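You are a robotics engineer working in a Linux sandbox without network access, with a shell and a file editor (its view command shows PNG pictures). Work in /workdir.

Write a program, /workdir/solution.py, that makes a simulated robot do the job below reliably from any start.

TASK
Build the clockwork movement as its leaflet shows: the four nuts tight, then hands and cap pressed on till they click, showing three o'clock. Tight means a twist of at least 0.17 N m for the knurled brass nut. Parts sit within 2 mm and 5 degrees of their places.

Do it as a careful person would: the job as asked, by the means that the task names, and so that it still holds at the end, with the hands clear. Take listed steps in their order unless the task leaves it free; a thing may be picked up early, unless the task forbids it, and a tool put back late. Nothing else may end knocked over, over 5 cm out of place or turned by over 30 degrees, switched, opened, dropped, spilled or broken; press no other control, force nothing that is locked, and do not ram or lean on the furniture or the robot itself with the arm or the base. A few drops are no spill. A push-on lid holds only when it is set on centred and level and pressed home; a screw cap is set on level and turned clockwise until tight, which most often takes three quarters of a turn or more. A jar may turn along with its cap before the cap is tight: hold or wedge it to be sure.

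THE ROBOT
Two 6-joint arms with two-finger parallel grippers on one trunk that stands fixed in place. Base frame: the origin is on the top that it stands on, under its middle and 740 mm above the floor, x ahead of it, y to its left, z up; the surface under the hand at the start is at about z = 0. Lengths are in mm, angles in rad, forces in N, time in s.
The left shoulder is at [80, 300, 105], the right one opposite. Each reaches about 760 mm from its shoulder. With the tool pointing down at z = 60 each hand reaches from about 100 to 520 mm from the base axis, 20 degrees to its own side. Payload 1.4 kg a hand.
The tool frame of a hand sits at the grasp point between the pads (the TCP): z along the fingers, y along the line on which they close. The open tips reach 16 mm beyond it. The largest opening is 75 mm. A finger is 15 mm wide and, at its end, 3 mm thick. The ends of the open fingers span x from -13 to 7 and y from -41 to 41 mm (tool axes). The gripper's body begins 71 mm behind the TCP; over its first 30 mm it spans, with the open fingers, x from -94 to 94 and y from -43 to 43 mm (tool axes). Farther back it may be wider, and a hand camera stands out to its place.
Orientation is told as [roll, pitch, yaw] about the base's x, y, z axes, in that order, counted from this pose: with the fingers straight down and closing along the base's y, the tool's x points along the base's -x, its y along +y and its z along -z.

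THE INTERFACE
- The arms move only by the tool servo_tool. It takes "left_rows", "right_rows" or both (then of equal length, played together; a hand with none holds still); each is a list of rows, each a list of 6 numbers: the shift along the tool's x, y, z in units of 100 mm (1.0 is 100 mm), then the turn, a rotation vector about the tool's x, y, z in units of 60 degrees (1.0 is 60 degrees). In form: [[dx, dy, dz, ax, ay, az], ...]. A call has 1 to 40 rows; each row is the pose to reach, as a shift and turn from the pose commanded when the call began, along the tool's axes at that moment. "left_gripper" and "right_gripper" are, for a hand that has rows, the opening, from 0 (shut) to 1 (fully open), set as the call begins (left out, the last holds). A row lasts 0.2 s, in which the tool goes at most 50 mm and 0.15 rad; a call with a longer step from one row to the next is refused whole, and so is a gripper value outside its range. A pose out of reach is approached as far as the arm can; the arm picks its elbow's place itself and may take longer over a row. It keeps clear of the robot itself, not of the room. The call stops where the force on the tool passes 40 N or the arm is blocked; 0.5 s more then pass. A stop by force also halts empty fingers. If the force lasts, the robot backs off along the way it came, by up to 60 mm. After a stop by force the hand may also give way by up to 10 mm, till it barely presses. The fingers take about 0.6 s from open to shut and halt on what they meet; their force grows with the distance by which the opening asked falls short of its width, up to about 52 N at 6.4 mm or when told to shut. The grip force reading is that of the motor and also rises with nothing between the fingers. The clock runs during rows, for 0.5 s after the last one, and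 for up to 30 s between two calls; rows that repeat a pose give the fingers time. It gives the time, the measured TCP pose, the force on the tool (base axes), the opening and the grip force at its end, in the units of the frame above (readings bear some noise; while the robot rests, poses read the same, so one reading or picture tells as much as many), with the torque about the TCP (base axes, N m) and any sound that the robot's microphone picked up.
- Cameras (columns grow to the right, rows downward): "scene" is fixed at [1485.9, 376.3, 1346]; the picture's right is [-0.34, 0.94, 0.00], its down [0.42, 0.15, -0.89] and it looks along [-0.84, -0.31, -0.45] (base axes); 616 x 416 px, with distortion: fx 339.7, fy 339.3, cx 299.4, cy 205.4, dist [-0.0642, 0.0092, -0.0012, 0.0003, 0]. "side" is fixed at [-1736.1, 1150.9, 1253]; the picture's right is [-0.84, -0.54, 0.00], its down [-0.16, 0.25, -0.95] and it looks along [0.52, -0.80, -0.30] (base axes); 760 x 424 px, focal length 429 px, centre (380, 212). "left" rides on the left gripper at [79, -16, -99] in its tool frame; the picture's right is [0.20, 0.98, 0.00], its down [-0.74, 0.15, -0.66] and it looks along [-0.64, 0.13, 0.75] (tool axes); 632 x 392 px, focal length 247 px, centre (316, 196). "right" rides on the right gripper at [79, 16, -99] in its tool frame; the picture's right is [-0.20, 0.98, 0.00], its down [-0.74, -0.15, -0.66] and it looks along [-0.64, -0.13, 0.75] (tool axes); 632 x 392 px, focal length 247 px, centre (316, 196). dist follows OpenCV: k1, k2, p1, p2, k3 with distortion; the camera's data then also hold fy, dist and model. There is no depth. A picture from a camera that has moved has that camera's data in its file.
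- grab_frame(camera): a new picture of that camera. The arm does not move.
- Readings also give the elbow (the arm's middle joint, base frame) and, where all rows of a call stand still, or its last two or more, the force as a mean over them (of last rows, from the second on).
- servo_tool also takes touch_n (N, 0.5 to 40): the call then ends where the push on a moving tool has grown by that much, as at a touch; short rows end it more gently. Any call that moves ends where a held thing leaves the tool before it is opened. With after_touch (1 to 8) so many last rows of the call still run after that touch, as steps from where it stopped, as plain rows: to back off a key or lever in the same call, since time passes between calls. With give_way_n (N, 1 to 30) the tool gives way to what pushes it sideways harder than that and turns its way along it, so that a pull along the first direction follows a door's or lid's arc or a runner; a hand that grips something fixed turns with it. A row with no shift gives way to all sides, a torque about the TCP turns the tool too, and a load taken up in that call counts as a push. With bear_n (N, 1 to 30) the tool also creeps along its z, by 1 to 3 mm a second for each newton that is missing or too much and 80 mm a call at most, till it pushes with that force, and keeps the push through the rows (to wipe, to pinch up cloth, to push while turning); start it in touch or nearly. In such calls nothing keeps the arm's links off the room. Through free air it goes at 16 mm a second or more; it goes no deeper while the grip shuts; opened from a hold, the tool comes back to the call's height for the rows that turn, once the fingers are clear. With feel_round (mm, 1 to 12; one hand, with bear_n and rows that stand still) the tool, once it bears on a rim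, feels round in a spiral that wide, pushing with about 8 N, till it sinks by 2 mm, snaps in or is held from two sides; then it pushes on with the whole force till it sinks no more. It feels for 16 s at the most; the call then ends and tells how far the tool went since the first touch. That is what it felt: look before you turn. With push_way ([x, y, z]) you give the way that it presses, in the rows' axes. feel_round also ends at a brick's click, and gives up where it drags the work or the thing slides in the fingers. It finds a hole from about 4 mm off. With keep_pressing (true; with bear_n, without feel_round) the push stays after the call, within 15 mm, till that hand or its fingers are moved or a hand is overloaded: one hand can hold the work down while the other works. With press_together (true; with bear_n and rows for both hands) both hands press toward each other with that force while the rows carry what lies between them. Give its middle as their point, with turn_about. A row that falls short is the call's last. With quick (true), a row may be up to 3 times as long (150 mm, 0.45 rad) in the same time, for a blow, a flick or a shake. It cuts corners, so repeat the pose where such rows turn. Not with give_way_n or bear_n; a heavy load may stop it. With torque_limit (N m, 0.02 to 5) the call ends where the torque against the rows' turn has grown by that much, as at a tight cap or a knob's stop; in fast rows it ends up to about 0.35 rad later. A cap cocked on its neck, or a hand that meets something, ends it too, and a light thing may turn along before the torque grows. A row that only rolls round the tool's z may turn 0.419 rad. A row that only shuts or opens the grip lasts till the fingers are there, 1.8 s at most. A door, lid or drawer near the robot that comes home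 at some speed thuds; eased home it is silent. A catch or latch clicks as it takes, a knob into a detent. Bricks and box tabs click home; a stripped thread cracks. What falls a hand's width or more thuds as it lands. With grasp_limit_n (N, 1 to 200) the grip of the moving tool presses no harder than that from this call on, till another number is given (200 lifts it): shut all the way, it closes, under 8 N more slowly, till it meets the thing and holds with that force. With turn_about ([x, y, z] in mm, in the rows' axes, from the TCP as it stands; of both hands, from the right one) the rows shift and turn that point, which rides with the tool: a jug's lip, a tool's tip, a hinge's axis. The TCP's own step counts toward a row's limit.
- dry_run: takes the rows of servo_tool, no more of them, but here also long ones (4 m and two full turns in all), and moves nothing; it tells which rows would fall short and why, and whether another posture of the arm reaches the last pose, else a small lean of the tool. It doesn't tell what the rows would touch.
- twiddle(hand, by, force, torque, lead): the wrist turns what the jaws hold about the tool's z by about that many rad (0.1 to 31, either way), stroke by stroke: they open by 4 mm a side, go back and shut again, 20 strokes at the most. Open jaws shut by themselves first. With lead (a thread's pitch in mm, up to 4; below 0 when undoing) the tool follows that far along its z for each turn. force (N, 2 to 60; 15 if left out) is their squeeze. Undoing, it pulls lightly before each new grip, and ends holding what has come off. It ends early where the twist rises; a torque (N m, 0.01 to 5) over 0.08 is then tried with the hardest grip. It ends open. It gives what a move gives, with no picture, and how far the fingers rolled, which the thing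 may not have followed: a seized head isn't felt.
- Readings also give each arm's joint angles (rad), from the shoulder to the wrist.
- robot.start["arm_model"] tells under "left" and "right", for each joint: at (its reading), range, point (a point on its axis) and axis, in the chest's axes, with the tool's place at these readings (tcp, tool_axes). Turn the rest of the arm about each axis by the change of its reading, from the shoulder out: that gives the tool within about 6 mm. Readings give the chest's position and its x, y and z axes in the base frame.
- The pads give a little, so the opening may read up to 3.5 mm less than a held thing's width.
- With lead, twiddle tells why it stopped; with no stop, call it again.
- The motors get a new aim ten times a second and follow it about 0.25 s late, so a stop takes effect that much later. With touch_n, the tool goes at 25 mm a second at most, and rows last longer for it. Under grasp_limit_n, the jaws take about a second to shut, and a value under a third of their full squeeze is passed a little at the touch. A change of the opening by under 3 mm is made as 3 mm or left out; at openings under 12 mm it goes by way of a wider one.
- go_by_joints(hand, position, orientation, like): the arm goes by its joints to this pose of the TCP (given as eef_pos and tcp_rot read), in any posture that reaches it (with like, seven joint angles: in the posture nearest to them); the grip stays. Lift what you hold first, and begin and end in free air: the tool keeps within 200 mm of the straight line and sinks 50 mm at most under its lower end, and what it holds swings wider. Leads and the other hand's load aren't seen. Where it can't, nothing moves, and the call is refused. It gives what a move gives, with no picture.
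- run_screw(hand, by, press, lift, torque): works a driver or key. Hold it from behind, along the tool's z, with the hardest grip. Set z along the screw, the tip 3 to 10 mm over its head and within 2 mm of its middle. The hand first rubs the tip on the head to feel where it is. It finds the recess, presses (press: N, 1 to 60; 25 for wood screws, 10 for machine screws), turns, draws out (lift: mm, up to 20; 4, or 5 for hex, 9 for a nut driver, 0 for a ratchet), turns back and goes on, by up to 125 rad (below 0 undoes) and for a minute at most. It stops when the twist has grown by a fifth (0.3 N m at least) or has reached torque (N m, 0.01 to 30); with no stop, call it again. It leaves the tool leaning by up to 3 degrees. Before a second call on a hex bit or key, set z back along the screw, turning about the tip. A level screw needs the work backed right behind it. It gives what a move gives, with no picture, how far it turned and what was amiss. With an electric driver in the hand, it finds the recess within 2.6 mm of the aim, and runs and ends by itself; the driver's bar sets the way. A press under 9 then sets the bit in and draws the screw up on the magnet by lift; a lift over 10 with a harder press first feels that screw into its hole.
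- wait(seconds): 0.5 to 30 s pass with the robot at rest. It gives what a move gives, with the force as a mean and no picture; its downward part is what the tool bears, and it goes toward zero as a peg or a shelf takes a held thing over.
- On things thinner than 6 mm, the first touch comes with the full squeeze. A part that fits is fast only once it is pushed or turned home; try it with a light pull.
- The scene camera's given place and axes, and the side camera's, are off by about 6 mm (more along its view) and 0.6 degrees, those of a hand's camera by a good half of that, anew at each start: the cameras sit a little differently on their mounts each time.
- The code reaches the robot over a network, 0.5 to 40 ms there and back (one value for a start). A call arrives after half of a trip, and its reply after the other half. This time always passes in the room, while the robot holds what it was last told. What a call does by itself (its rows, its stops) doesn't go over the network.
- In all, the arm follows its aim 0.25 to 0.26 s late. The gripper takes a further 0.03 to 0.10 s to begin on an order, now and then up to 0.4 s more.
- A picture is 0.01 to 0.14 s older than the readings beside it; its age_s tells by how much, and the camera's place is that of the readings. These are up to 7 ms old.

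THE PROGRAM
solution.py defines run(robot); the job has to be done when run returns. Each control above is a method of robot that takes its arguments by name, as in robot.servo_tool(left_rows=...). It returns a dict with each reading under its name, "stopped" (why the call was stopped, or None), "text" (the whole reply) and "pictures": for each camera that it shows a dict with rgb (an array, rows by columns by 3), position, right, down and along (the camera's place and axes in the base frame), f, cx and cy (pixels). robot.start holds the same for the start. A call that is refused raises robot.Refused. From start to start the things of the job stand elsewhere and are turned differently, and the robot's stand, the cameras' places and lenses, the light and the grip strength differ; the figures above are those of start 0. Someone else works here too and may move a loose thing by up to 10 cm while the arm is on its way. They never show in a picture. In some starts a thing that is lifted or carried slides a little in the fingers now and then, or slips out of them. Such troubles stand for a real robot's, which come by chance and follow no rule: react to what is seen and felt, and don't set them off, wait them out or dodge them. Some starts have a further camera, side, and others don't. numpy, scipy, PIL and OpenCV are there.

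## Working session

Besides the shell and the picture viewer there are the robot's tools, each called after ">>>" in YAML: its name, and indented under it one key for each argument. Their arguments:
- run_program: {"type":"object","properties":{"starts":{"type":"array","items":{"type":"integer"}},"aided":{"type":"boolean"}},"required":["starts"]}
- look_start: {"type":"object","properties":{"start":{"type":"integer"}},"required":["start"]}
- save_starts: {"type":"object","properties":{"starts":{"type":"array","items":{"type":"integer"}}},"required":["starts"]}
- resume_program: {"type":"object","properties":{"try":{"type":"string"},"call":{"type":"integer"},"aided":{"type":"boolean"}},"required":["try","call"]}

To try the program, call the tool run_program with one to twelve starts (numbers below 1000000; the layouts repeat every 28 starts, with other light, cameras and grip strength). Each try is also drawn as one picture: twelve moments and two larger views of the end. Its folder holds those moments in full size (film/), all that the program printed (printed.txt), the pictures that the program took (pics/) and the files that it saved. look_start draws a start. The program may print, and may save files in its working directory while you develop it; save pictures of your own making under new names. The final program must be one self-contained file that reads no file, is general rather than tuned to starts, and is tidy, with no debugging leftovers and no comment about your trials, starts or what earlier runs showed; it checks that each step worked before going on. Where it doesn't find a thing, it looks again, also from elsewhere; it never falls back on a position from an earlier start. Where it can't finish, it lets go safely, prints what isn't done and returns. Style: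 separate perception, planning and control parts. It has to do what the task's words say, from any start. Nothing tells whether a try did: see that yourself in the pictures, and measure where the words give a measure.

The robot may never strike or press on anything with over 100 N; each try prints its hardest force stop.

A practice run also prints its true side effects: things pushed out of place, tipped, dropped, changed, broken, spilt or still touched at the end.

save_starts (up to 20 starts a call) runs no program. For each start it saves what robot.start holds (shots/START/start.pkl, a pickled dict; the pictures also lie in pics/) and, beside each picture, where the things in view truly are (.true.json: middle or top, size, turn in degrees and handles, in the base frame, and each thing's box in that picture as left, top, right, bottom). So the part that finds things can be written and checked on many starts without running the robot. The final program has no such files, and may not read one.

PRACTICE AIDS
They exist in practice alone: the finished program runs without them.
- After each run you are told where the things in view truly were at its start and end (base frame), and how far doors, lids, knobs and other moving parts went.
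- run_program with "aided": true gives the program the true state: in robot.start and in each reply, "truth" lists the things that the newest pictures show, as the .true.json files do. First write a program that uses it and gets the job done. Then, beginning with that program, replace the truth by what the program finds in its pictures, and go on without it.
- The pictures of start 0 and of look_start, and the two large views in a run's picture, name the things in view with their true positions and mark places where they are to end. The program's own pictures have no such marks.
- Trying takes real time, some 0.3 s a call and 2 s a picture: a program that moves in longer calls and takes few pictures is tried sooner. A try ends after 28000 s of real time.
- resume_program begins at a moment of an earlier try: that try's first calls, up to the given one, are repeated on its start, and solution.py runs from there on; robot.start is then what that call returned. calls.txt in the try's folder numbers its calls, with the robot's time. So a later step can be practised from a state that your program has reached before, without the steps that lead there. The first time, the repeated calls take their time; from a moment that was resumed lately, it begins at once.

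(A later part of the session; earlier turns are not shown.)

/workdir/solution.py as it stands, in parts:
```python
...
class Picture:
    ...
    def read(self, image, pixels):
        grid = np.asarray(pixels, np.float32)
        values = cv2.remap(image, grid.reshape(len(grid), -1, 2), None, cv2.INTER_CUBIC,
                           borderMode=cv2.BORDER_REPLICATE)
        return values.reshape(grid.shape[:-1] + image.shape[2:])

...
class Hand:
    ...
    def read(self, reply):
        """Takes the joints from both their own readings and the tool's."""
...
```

```bash
cd /workdir/dev && cat mk.sh && ./mk.sh && wc -l ../solution.py && python3 -c "import ast;ast.parse(open('/workdir/solution.py').read())" && awk 'length>100' ../solution.py | wc -l; grep -n "log(\|#D\|DEBUG\|truth" ../solution.py | head
```

```text
#!/bin/bash
# usage: mk.sh [extra files]  -> builds solution.py ; with no extras: the final build (debug lines stripped)
cd /workdir/dev; python - "$@" <<'P'
import sys,glob
def rd(f):
    lines=open(f).read().strip('\n').split('\n')
    if len(sys.argv)==1: lines=[l for l in lines if not l.rstrip().endswith('#D')]
    return '\n'.join(lines)
parts=[rd(f) for f in sorted(glob.glob('src/*.py'))+sys.argv[1:]]
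open('/workdir/solution.py','w').write('\n\n\n'.join(parts)+'\n')
P
2517 ../solution.py
0
```

```bash
cd /workdir && sed -n 1,640p solution.py
```

```text
"""Builds the clockwork movement with two soft arms and their hand cameras.

Perception fits edge models of the parts to the hand cameras' pictures and, from the
same fits, learns how far each arm truly is from its readings. Planning picks grips
and paths that the arms can reach. Control moves in closed loop and seats each part
by feel. Lengths are in mm, angles in rad, forces in N; poses are 4 x 4 matrices.
"""
from collections import Counter
from contextlib import suppress
from dataclasses import dataclass, field, replace
from functools import lru_cache
from itertools import islice

import cv2
import numpy as np
from scipy.spatial import ConvexHull
from scipy.spatial.transform import Rotation

# =============================================================================
# Geometry
# =============================================================================

X, Y, Z = np.eye(3)
TOOL_DOWN = np.diag([-1.0, 1.0, -1.0])


def unit(v):
    return v / np.maximum(np.linalg.norm(v, axis=-1, keepdims=True), 1e-12)


def skew(v):
    return np.array([[0, -v[2], v[1]], [v[2], 0, -v[0]], [-v[1], v[0], 0]])


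def turn(rotvec):
    angle = np.linalg.norm(rotvec)
    k = skew(rotvec / max(angle, 1e-12))
    return np.eye(3) + np.sin(angle) * k + (1 - np.cos(angle)) * k @ k


def rotvec(matrix):
    return cv2.Rodrigues(np.ascontiguousarray(matrix))[0].ravel()


def wrap(angle, period=2 * np.pi):
    return (angle + period / 2) % period - period / 2


def pose(position=(0, 0, 0), rotation=np.eye(3)):
    result = np.eye(4)
    result[:3, :3], result[:3, 3] = rotation, position
    return result


def flat(x, y, z, yaw=0.0):
    return pose((x, y, z), turn(Z * yaw))


def inverse(frame):
    return pose(-frame[:3, :3].T @ frame[:3, 3], frame[:3, :3].T)


def carry(frame, points):
    return np.asarray(points, float) @ frame[:3, :3].T + frame[:3, 3]


def nudged(frame, twist):
    """The pose shifted by twist[:3] and turned about its own origin by twist[3:]."""
    return pose(frame[:3, 3] + twist[:3], turn(twist[3:]) @ frame[:3, :3])


def shifted(frame, shift):
    return pose(frame[:3, 3] + shift, frame[:3, :3])


def twist_between(start, end):
    return np.r_[end[:3, 3] - start[:3, 3], rotvec(end[:3, :3] @ start[:3, :3].T)]


def yaw_of(frame):
    return np.arctan2(frame[1, 0] - frame[0, 1], frame[0, 0] + frame[1, 1])


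def tilt_of(frame):
    return np.arccos(np.clip(frame[..., 2, 2], -1, 1))


def spread(shift, angle):
    """Covariance of a twist from its standard deviations (one or three of each)."""
    return np.diag(np.r_[np.broadcast_to(shift, 3), np.broadcast_to(angle, 3)] ** 2)


# =============================================================================
# Perception: shapes of the parts
# =============================================================================

class Shape:
    """A part as sampled edges, upright round rods and solids that hide what is behind."""

    def __init__(self, step=3.0):
        self.step = step
        self.edges = np.zeros((0, 12))   # point, tangent, normals of the two faces
        self.rods = np.zeros((0, 5))     # x, y, z, radius, slope of the radius
        self.drums = np.zeros((0, 5))    # x, y, radius, foot, top
        self.blocks = np.zeros((0, 7))   # x, y, half length, half width, yaw, foot, top

    def add_edges(self, points, tangents, face_a, face_b):
        columns = np.broadcast_arrays(points, tangents, face_a, face_b)
        self.edges = np.r_[self.edges, np.concatenate(columns, axis=1)]

    def line(self, start, end, face_a, face_b):
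        start, end = np.array(start, float), np.array(end, float)
        count = max(1, round(np.linalg.norm(end - start) / self.step))
        share = (np.arange(count)[:, None] + 0.5) / count
        self.add_edges(start + (end - start) * share, unit(end - start), face_a, face_b)

    def outline(self, corners, top=None, foot=None):
        """Upper and lower edges of a polygon: anticlockwise for a body, else a hole."""
        for a, b in zip(corners, [*corners[1:], corners[0]]):
            outward = unit(np.array([b[1] - a[1], a[0] - b[0], 0.0]))
            for z, face in ((top, Z), (foot, -Z)):
                if z is not None:
                    self.line((*a, z), (*b, z), outward, face)

    def circle(self, radius, z, face=Z, at=(0, 0), hole=False):
        count = max(12, round(2 * np.pi * radius / self.step))
        angles = np.arange(count) * 2 * np.pi / count
        radial = np.c_[np.cos(angles), np.sin(angles), np.zeros(count)]
        self.add_edges(np.r_[at, z] + radius * radial, np.cross(Z, radial),
                       face if hole else radial, face)

    def rod(self, profile, at=(0, 0)):
        """Sides of a turned piece, given as (z, radius) from its foot upwards."""
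        for (z0, r0), (z1, r1) in zip(profile, profile[1:]):
            count = max(2, round((z1 - z0) / self.step))
            share = (np.arange(count) + 0.5) / count
            rows = np.broadcast_arrays(*at, z0 + (z1 - z0) * share, r0 + (r1 - r0) * share,
                                       (r1 - r0) / (z1 - z0))
            self.rods = np.r_[self.rods, np.transpose(rows)]
            self.drum((r0 + r1) / 2, z0, z1, at)

    def cylinder(self, radius, foot, top, at=(0, 0), bore=None):
        self.rod([(foot, radius), (top, radius)], at)
        self.circle(radius, top, Z, at)
        self.circle(radius, foot, -Z, at)
        if bore:
            self.circle(bore, top, Z, at, hole=True)
            self.circle(bore + 1.4, foot, -Z, at, hole=True)

    def drum(self, radius, foot, top, at=(0, 0)):
        self.drums = np.r_[self.drums, [[*at, radius, foot, top]]]

    def block(self, half, foot, top, at=(0, 0), yaw=0.0):
        self.blocks = np.r_[self.blocks, [[*at, *half, yaw, foot, top]]]

    def bar(self, start, end, width, foot, top):
        start, end = np.array(start, float), np.array(end, float)
        way = end - start
        self.block((np.linalg.norm(way) / 2, width / 2), foot, top, (start + end) / 2,
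                   np.arctan2(way[1], way[0]))

    def ring(self, inner, outer, foot, top, pieces=16):
        middle = (inner + outer) / 2
        for k in range(pieces):
            angles = (k + np.array([-0.05, 1.05])) * 2 * np.pi / pieces
            self.bar(*polar(middle, angles), outer - inner - 0.6, foot, top)

    def distance(self, points):
        """From each point (in the part's frame) to the nearest solid; below 0 inside."""
        points, drums, blocks = points[..., None, :], self.drums, self.blocks

        def gap(*sides):
            sides = np.array(sides)
            return np.linalg.norm(np.maximum(sides, 0), axis=0) + np.minimum(sides.max(0), 0)

        z = points[..., 2]
        to_drums = gap(np.linalg.norm(points[..., :2] - drums[:, :2], axis=-1) - drums[:, 2],
                       np.maximum(drums[:, 3] - z, z - drums[:, 4]))
        dx, dy = points[..., 0] - blocks[:, 0], points[..., 1] - blocks[:, 1]
        cos, sin = np.cos(blocks[:, 4]), np.sin(blocks[:, 4])
        to_blocks = gap(np.abs(dx * cos + dy * sin) - blocks[:, 2],
                        np.abs(dy * cos - dx * sin) - blocks[:, 3],
                        np.maximum(blocks[:, 5] - z, z - blocks[:, 6]))
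        return np.concatenate([to_drums, to_blocks], axis=-1).min(-1)

    def contours(self, eye):
        """Points and tangents of the edges that face an eye (in the part's frame)."""
        sight = unit(eye - self.edges[:, :3])
        facing = np.maximum((sight * self.edges[:, 6:9]).sum(1),
                            (sight * self.edges[:, 9:]).sum(1)) > 0.05
        points, tangents = [self.edges[facing, :3]], [self.edges[facing, 3:6]]
        offset = eye - self.rods[:, :3]
        radius, slope = self.rods[:, 3], self.rods[:, 4]
        cosine = (radius + slope * offset[:, 2]) / (np.hypot(offset[:, 0], offset[:, 1]) + 1e-9)
        seen = np.abs(cosine) < 0.95
        for side in (-1, 1):
            angle = np.arctan2(offset[seen, 1], offset[seen, 0]) + side * np.arccos(cosine[seen])
            radial = np.c_[np.cos(angle), np.sin(angle), np.zeros(len(angle))]
            points.append(self.rods[seen, :3] + radius[seen, None] * radial)
            tangents.append(unit(Z + slope[seen, None] * radial))
        return np.concatenate(points), np.concatenate(tangents)

    def hides(self, points, eye, grow):
        """Which points (in the part's frame) lie behind its solids, grown by so much."""
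        way = (eye - points)[:, None, :] + 1e-9
        start = points[:, None, :]

        def slab(origin, speed, low, high):
            a, b = (low - grow - origin) / speed, (high + grow - origin) / speed
            return np.minimum(a, b), np.maximum(a, b)

        enter, leave = slab(start[..., 2], way[..., 2], self.drums[:, 3], self.drums[:, 4])
        offset, level = start[..., :2] - self.drums[:, :2], way[..., :2]
        nearest = -(offset * level).sum(-1) / (level ** 2).sum(-1)
        enter, leave = np.maximum(enter, 0), np.minimum(leave, 1)
        closest = offset + np.clip(nearest, enter, leave)[..., None] * level
        hidden = ((enter < leave) & (np.linalg.norm(closest, axis=-1) < self.drums[:, 2] + grow))
        blocks = self.blocks
        enter, leave = slab(start[..., 2], way[..., 2], blocks[:, 5], blocks[:, 6])
        offset = start[..., :2] - blocks[:, :2]
        for half, yaw in ((blocks[:, 2], blocks[:, 4]), (blocks[:, 3], blocks[:, 4] + np.pi / 2)):
            axis = np.c_[np.cos(yaw), np.sin(yaw)]
            near, far = slab((offset * axis).sum(-1), (level * axis).sum(-1), -half, half)
            enter, leave = np.maximum(enter, near), np.minimum(leave, far)
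        return hidden.any(1) | (np.maximum(enter, 0) < np.minimum(leave, 1)).any(1)


def rectangle(half_x, half_y, at=(0, 0)):
    return [(at[0] + sx * half_x, at[1] + sy * half_y)
            for sx, sy in ((1, 1), (-1, 1), (-1, -1), (1, -1))]


def polar(radius, angle):
    return radius * np.stack([np.cos(angle), np.sin(angle)], axis=-1)


# =============================================================================
# Perception: the kit and the gripper
# =============================================================================

# Each part's frame lies under its middle hole as it is to be fitted: x toward XII, z up.
# Heights of places are counted from the table.

PLATE_TOP, PIN_TOP, ARBOR_TOP = 21.0, 74.0, 118.0
PILLAR_TOP, STUD_TOP, FRAME_THICKNESS = 76.3, 93.0, 3.0
PINS = {"great wheel": (-48.8, 0), "minute wheel": (0, 0), "small wheel": (27.7, 27.25),
        "escape wheel": (48, 0), "anchor": (82, 0)}
STUDS = rectangle(80, 52)
TUBE_RADIUS, TUBE_LENGTH = 6.3, 54.0


def back_plate_shape():
    shape = Shape(5.0)
    shape.outline(rectangle(108, 78), foot=0.5)
    shape.outline(rectangle(107, 76.6), top=17.5)
    shape.outline(rectangle(96, 65), top=PLATE_TOP)
    shape.block((108, 78), 0, 16.5)
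    shape.block((96, 65), 10, PLATE_TOP)
    shape.step = 3.5
    for at in PINS.values():
        top = ARBOR_TOP if at == (0, 0) else PIN_TOP
        shape.rod([(PLATE_TOP + 1, 2.4), (top - 4, 2.4), (top - 1, 1.5)], at)
    for at in STUDS:
        shape.rod([(PLATE_TOP, 7.8), (39.6, 4.1), (48.3, 6.9), (60.9, 4.2), (PILLAR_TOP, 8)], at)
        shape.circle(7.8, PLATE_TOP, -Z, at)
        shape.circle(8, PILLAR_TOP, Z, at)
        shape.cylinder(2.6, PILLAR_TOP, STUD_TOP, at)
    return shape


def tube_shape(bare_from, bare_to):
    """The steel tube of a wheel or the anchor, covered between these heights."""
    shape = Shape(2.0)
    shape.rod([(0, TUBE_RADIUS), (bare_to, TUBE_RADIUS)])
    shape.rod([(bare_from, TUBE_RADIUS), (TUBE_LENGTH - 0.5, TUBE_RADIUS)])
    shape.circle(TUBE_RADIUS, 0, -Z)
    shape.circle(TUBE_RADIUS - 0.2, TUBE_LENGTH)
    shape.circle(2.45, TUBE_LENGTH, hole=True)
    shape.drum(TUBE_RADIUS, 0, TUBE_LENGTH)
    return shape


def wheel_shape(spokes, inner, outer, top, barrel=0.0):
    shape = tube_shape(top + 4, max(top - 16, 2))
    collar, half_spoke = 9.5, 2.1
    shape.circle(collar, top + 0.9)
    shape.drum(collar, top - 3, top + 1)
    shape.drum(barrel, 0, top - 4)
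    shape.ring(inner, outer, top - 3, top)
    shape.step = 3.0
    shape.circle(outer, top)
    shape.circle(outer, top - 3, -Z, hole=True)
    if barrel:
        shape.circle(barrel, 0, -Z, hole=True)
    for first in np.arange(spokes) * 2 * np.pi / spokes - np.pi / 2:
        def arc(radius, count):
            inset = np.arcsin(half_spoke / radius)
            return polar(radius, first + np.linspace(inset, 2 * np.pi / spokes - inset, count))
        window = [arc(collar, 2)[0], *arc(inner, 8), arc(collar, 2)[1]]
        for a, b in zip(window, window[1:]):
            shape.line((*a, top), (*b, top), Z, Z)
            shape.line((*a, top - 3), (*b, top - 3), -Z, -Z)
        shape.bar(polar(8, first), polar(inner, first), 2 * half_spoke, top - 3, top)
    return shape


def anchor_shape():
    foot, top = 32.5, 36.9
    shape = tube_shape(top, foot)
    arm = [(2, 6.9), (-9.1, 28), (-23.6, 25.6), (-29.6, 21.2), (-12.7, 22.7), (-3.6, 5.5)]
    for side in (1, -1):
        shape.outline([(x, side * y) for x, y in arm][::side], top, foot)
        shape.bar((-0.5, side * 5), (-10.5, side * 25.3), 4.8, foot, top)
        shape.bar((-10.5, side * 25.3), (-26, side * 23), 4, foot, top)
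    return shape


def front_plate_shape():
    shape, top = Shape(4.5), FRAME_THICKNESS
    for side in (1, -1):
        shape.outline(rectangle(89, 8, (0, side * 52)), top, 0)
        shape.block((89, 8), 0, top, (0, side * 52))
        shape.block((7, 44), 0, top, (side * 80, 0))
        for z, face in ((top, Z), (0, -Z)):
            shape.line((side * 87, -44, z), (side * 87, 44, z), X * side, face)
            for half in (1, -1):
                shape.line((side * 73, half * 5, z), (side * 73, half * 44, z), -X * side, face)
                shape.line((side * 6, half * 9, z), (side * 6, half * 44, z), X * side, face)
                shape.line((side * 9, half * 5, z), (side * 73, half * 5, z), Y * half, face)
        shape.rod([(top, 2), (10, 2)], (0, side * 52))
    shape.block((73, 5), 0, top)
    shape.block((6, 44), 0, top)
    for at in STUDS:
        shape.circle(3.3, top, Z, at, hole=True)
    shape.step = 2.5
    shape.cylinder(10.2, top, 13.8, bore=2.55)
    return shape


def dial_shape():
    inner, outer, foot, top = 41.6, 62.0, 8.5, 11.0
    shape = Shape(5.0)
    shape.circle(outer, top)
    shape.circle(outer, foot, -Z)
    shape.circle(inner, top, hole=True)
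    shape.ring(inner, outer, foot, top, pieces=20)
    shape.step = 1.2
    for side in (1, -1):
        shape.line((62.5, side * 7.4, 10.6), (71, side * 0.8, 10.6), Z, Z)
        shape.drum(5.4, 0, foot, (0, side * 52))
        shape.drum(3.5, 0, foot, (side * 52, 0))
    return shape


def hand_shape(hub, neck, widest, half_width, length):
    shape, level = Shape(1.5), 2.0
    shape.cylinder(hub, 0, 8, bore=2.25)
    side = [(hub, 1.6), (neck, 1.7), (widest, half_width), (length, 0.2)]
    for a, b in zip(side, side[1:]):
        for sign in (1, -1):
            shape.line((a[0], sign * a[1], level), (b[0], sign * b[1], level), Z, -Z)
    shape.bar((0, 0), (length - 3, 0), 3.2, level - 1, level)
    shape.bar((widest - 2, 0), (widest + 4, 0), 1.4 * half_width, level - 1, level)
    return shape


def nut_shape():
    shape = Shape(1.5)
    shape.cylinder(12.1, 3.2, 13)
    shape.rod([(0, 7.9), (3.2, 7.9)])
    shape.circle(7.9, 3.2)
    shape.circle(7.9, 0, 0 * Z)      # its far half is brass on brass and does not show
    shape.circle(2.9, 0, -Z, hole=True)
    shape.circle(2.9, 13, Z, hole=True)
    return shape


def cap_shape():
    shape = Shape(1.2)
    shape.rod([(0, 6.75), (8.8, 6.75), (10.1, 6.45), (11.4, 4.0), (12.1, 0.5)])
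    shape.circle(6.75, 0, -Z)
    shape.circle(2.9, 0, -Z, hole=True)
    shape.circle(6.45, 10.1)
    return shape


@dataclass(eq=False)
class Kind:
    name: str
    shape: Shape
    colour: str
    face: float          # height of the face by which it is found
    rest: float          # height at which it waits
    symmetry: int        # like positions in a turn; 0 for a round part

    def __post_init__(self):
        self.skin = self.shape.edges[::max(1, len(self.shape.edges) // 70), :3]
        self.radius = np.linalg.norm(self.shape.edges[:, :2], axis=1).max()
        self.height = max(self.shape.drums[:, 4].max(), self.shape.edges[:, 2].max())
        self.middle, self.bulk = self.skin.mean(0), np.hypot(self.radius, self.height)
        balls = np.r_[self.shape.rods[:, :4], self.shape.edges[:, :4] * [1, 1, 1, 0]]
        self.balls = balls[np.unique(np.rint(balls / 3.5), axis=0, return_index=True)[1]]


BACK_PLATE = Kind("back plate", back_plate_shape(), "brass", PLATE_TOP, 0, 1)
WHEELS = [Kind("great wheel", wheel_shape(6, 35, 40.2, 15, barrel=19), "brass", 15, 10, 6),
          Kind("minute wheel", wheel_shape(5, 25, 30.2, 22), "brass", 22, 10, 5),
          Kind("small wheel", wheel_shape(4, 20, 25.2, 29), "brass", 29, 10, 4),
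          Kind("escape wheel", wheel_shape(3, 14, 17.6, 36), "brass", 36, 10, 3)]
ANCHOR = Kind("anchor", anchor_shape(), "blue", 36.9, 10, 1)
FRONT_PLATE = Kind("front plate", front_plate_shape(), "brass", FRAME_THICKNESS, 14, 2)
DIAL = Kind("dial", dial_shape(), "white", 11, 0, 1)
NUT = Kind("nut", nut_shape(), "brass", 13, 0, 0)
HOUR_HAND = Kind("hour hand", hand_shape(7.8, 26, 30, 5.8, 41.3), "blue", 2, 0, 1)
MINUTE_HAND = Kind("minute hand", hand_shape(6.8, 43.5, 47, 3.1, 58.5), "blue", 2, 0, 1)
CAP = Kind("cap", cap_shape(), "brass", 10, 0, 0)
TRAIN, CLOCK_HANDS = [*WHEELS, ANCHOR], [MINUTE_HAND, HOUR_HAND]
SMALL_PARTS = [*CLOCK_HANDS, NUT, NUT, NUT, NUT, CAP]
KIT = [BACK_PLATE, FRONT_PLATE, DIAL, *TRAIN, *SMALL_PARTS]
LOOKALIKES = {HOUR_HAND: MINUTE_HAND, MINUTE_HAND: HOUR_HAND, CAP: NUT, NUT: CAP}

# The gripper in its tool frame. A finger's sections, from the tip: z, x of the side
# toward the camera, x of the far side, and y of its two faces from half the opening.
FINGER = [(14.3, 6.2, -5.6, 0.0, 2.5),
          (-12.5, 6.2, -29.0, 0.6, 7.3),
          (-48.0, 6.2, -61.0, 3.0, 22.1)]
FULL_OPENING, TIP = 75.0, 15.5


def finger_corners(opening, side):
    """Per section: the inner and outer corner toward the camera, then the far ones."""
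    return np.array([[(x, side * (opening / 2 + y), z)
                      for x, y in ((near, inner), (near, outer), (far, inner + 3), (far, inner))]
                     for z, near, far, inner, outer in FINGER])


def open_fingers_shape(opening):
    shape = Shape(2.0)
    for side in (1, -1):
        tip, knee, root = finger_corners(opening, side)
        for a, b in ((tip[0], tip[1]), (tip[0], tip[3]), (tip[1], knee[1]), (tip[3], knee[3]),
                     (knee[1], root[1]), (knee[3], (knee[3] + root[3]) / 2)):
            shape.line(a, b, X, X)
    return shape


def gripper_hulls(opening):
    """Convex pieces of the gripper that its own camera sees."""
    hulls = [np.array([(x, y, z) for x in (-40, 14) for z in (-56, -95)
                       for y in np.array([-1, 1]) * max(opening / 2 + 26, 33)])]
    for side in (1, -1):
        tip, knee, root = finger_corners(opening, side)
        hulls += [np.r_[tip, knee], np.r_[knee, root], np.r_[root, root + (0, side * 3, -14)]]
    return hulls


# =============================================================================
# Perception: fitting a shape to a picture
# =============================================================================

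ORIENTATIONS = 8


class Picture:
    """A hand camera's picture with its colour edges, sorted by their direction."""

    def __init__(self, data):
        self.focal, self.centre = data["f"], np.array([data["cx"], data["cy"]]) - 0.5
        self.rgb = np.ascontiguousarray(data["rgb"][..., :3])
        if "dist" in data:
            def lens(focal_y):
                return np.array([[self.focal, 0, self.centre[0]],
                                 [0, focal_y, self.centre[1]], [0, 0, 1]])
            self.rgb = cv2.undistort(self.rgb, lens(data["fy"]), np.array(data["dist"]),
                                     None, lens(self.focal))
        self.height, self.width = self.rgb.shape[:2]
        self.lab = cv2.cvtColor(self.rgb.astype(np.float32) / 255, cv2.COLOR_RGB2LAB)
        smooth = cv2.GaussianBlur(self.lab * np.float32([1, 1.2, 1.2]), (0, 0), 0.6)
        self.slope_x = cv2.Scharr(smooth, cv2.CV_32F, 1, 0) / 32
        self.slope_y = cv2.Scharr(smooth, cv2.CV_32F, 0, 1) / 32
        self.blind = np.zeros((self.height, self.width), np.uint8)
        self.evidence_maps = {}

    def project(self, points):
        depth = np.maximum(points[..., 2:], 1.0)
        return points[..., :2] / depth * self.focal + self.centre

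    def sees(self, pixels, margin=4):
        column, row = np.moveaxis(np.rint(pixels).astype(int), -1, 0)
        inside = ((column >= margin) & (column < self.width - margin)
                  & (row >= margin) & (row < self.height - margin))
        return inside & (self.blind[row * inside, column * inside] == 0)

    def read(self, image, pixels):
        grid = np.asarray(pixels, np.float32)
        values = cv2.remap(image, grid.reshape(len(grid), -1, 2), None, cv2.INTER_CUBIC,
                           borderMode=cv2.BORDER_REPLICATE)
        return values.reshape(grid.shape[:-1] + image.shape[2:])

    @staticmethod
    def edge_strength(slope_x, slope_y, nx, ny):
        """Colour change across an edge, less part of the change along it."""
        across = np.linalg.norm(slope_x * nx + slope_y * ny, axis=-1)
        along = np.linalg.norm(slope_y * nx - slope_x * ny, axis=-1)
        return np.maximum(across - 0.8 * along, 0)

    def evidence(self, pixels, normals, blur):
        """How well edges with these normals are borne out within about `blur` pixels."""
        if blur not in self.evidence_maps:
            maps = []
            for angle in np.arange(ORIENTATIONS) * np.pi / ORIENTATIONS:
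                strength = self.edge_strength(self.slope_x, self.slope_y,
                                              np.float32(np.cos(angle)), np.float32(np.sin(angle)))
                level = strength ** 2 / (strength ** 2 + 9)
                size = 2 * (blur // 2) + 1
                level = cv2.dilate(level, np.ones((size, size)))
                maps.append(cv2.GaussianBlur(level, (0, 0), 0.6 * blur))
            maps = np.array(maps)
            maps -= 0.5 * maps.mean(0)
            self.evidence_maps[blur] = maps
        angle = np.arctan2(normals[..., 1], normals[..., 0])
        layer = np.rint(angle * ORIENTATIONS / np.pi).astype(int) % ORIENTATIONS
        column, row = np.moveaxis(np.rint(pixels).astype(int), -1, 0)
        return self.evidence_maps[blur][layer, row.clip(0, self.height - 1),
                                        column.clip(0, self.width - 1)]

    def edges_near(self, pixels, normals, reach):
        """Offsets along the normals, and strengths, of the edges near some pixels."""
        offsets = np.arange(-reach, reach + 0.1, 0.5)
        grid = pixels[:, None] + offsets[:, None] * normals[:, None]
        sideways = (normals[:, ::-1] * [-1, 1])[:, None]
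        slopes = [sum(self.read(image, grid + k * sideways) for k in (-1, 0, 1)) / 3
                  for image in (self.slope_x, self.slope_y)]
        strength = self.edge_strength(*slopes, normals[:, :1, None], normals[:, 1:, None])
        before, here, after = strength[:, :-2], strength[:, 1:-1], strength[:, 2:]
        peak = (here > before) & (here >= after)
        fine = 0.25 * (after - before) / np.maximum(2 * here - before - after, 1e-6)
        return offsets[1:-1] + fine * peak, peak * here ** 2 / (here ** 2 + 4)


@dataclass
class Outline:
    """The visible edge points of a shape at one pose, as a picture shows them."""
    pixels: np.ndarray
    normals: np.ndarray
    motion: np.ndarray   # change of each pixel with the shape's twist


@dataclass
class Fit:
    """A shape's fitted pose, and its twist from the expected one as the filter takes it."""
    frame: np.ndarray
    information: np.ndarray
    pull: np.ndarray     # information times twist
    support: float       # share of the visible edge points that the picture bears out
    count: int

    def blur(self, noise):
        damping = np.linalg.inv(np.eye(6) + self.information @ noise)
        self.information, self.pull = damping @ self.information, damping @ self.pull

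    def surprise(self, doubt):
        """The squared distance from the expectation, in standard deviations."""
        information = self.information + np.linalg.inv(spread(30, 0.3))
        twist = np.linalg.solve(information, self.pull)
        return twist @ np.linalg.solve(np.eye(6) + information @ doubt, self.pull)


def visible_points(picture, camera, shape, frame, others):
    eye = carry(inverse(frame), camera[:3, 3])
    local, tangents = shape.contours(eye)
    points, tangents = carry(frame, local), tangents @ frame[:3, :3].T
    seen = carry(inverse(camera), points)
    keep = (seen[:, 2] > 25) & picture.sees(picture.project(seen))
    keep[keep] = ~shape.hides(local[keep], eye, -0.6)
    for other, other_frame in others:
        back = inverse(other_frame)
        keep[keep] = ~other.hides(carry(back, points[keep]), carry(back, camera[:3, 3]), -0.1)
    return points[keep], tangents[keep]


def trace(picture, camera, shape, frame, others=()):
    points, tangents = visible_points(picture, camera, shape, frame, others)
    seen = carry(inverse(camera), points)
    lens = np.zeros((len(seen), 2, 3))
    lens[:, 0, 0] = lens[:, 1, 1] = 1
    lens[:, :, 2] = -seen[:, :2] / seen[:, 2:]
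    lens = (lens * picture.focal / seen[:, 2:, None]) @ camera[:3, :3].T
    along = unit(np.einsum("nij,nj->ni", lens, tangents))
    swing = np.cross((points - frame[:3, 3])[:, None], lens)
    return Outline(picture.project(seen), along[:, ::-1] * [1, -1],
                   np.concatenate([lens, swing], axis=2))


def rough_twist(picture, outline, covariance, reach):
    """The twist under the prior that best lays an outline on edges, by random search."""
    rng = np.random.default_rng(0)
    some = rng.permutation(len(outline.pixels))[:260]
    pixels, normals, motion = outline.pixels[some], outline.normals[some], outline.motion[some]
    gram = np.einsum("nij,nik->jk", motion, motion) / len(some)
    prior = np.linalg.inv(covariance)
    scatter = np.linalg.inv(prior + gram / reach ** 2)
    best = np.zeros((1, 6))
    while True:
        size = np.sqrt(np.trace(gram @ scatter))
        blur = 1 if size < 3.5 else 2 if size < 7 else 4
        draws = rng.standard_normal((900, 6)) @ np.linalg.cholesky(scatter).T
        twists = np.r_[best, best[np.arange(900) % len(best)] + draws]
        moved = pixels + np.einsum("nij,kj->kni", motion, twists)
        score = 60 * picture.evidence(moved, normals, blur).mean(1)
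        score -= 0.5 * np.einsum("ki,ij,kj->k", twists, prior, twists)
        best = twists[np.argsort(-score)[:12]]
        if size < 1.5:
            return best[0]
        scatter = np.linalg.inv(2 * np.linalg.inv(scatter) + 2 * gram / size ** 2)


def fit_shape(picture, camera, shape, frame, covariance, others=(), reach=10.0):
    """Refines a shape's pose, known to this covariance, on a picture's edges."""
    outline = trace(picture, camera, shape, frame, others)
    if len(outline.pixels) < 10:
        return Fit(frame, np.zeros((6, 6)), np.zeros(6), 0.0, 0)
    prior = np.linalg.inv(covariance)
    fitted = nudged(frame, rough_twist(picture, outline, covariance, reach))
    for blur in (1.5, 1.0, 0.7, 0.6):
        outline = trace(picture, camera, shape, fitted, others)
        count = len(outline.pixels)
        if count < 10:
            return Fit(frame, np.zeros((6, 6)), np.zeros(6), 0.0, 0)
        offsets, strengths = picture.edges_near(outline.pixels, outline.normals, 2 + 1.5 * blur)
        slope = np.einsum("ni,nij->nj", outline.normals, outline.motion)
        trust = 1 / (0.4 ** 2 * (1 + count / 40))
        drift, step = twist_between(frame, fitted), np.zeros(6)
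        for _ in range(6):
            match = strengths * np.exp(-0.5 * ((offsets - (slope @ step)[:, None]) / blur) ** 2)
            total = match.sum(1)
            weight = trust * total / (total + 0.25)
            target = (match * offsets).sum(1) / (total + 1e-9)
            information = slope.T @ (weight[:, None] * slope)
            pull = slope.T @ (weight * target) + information @ drift
```

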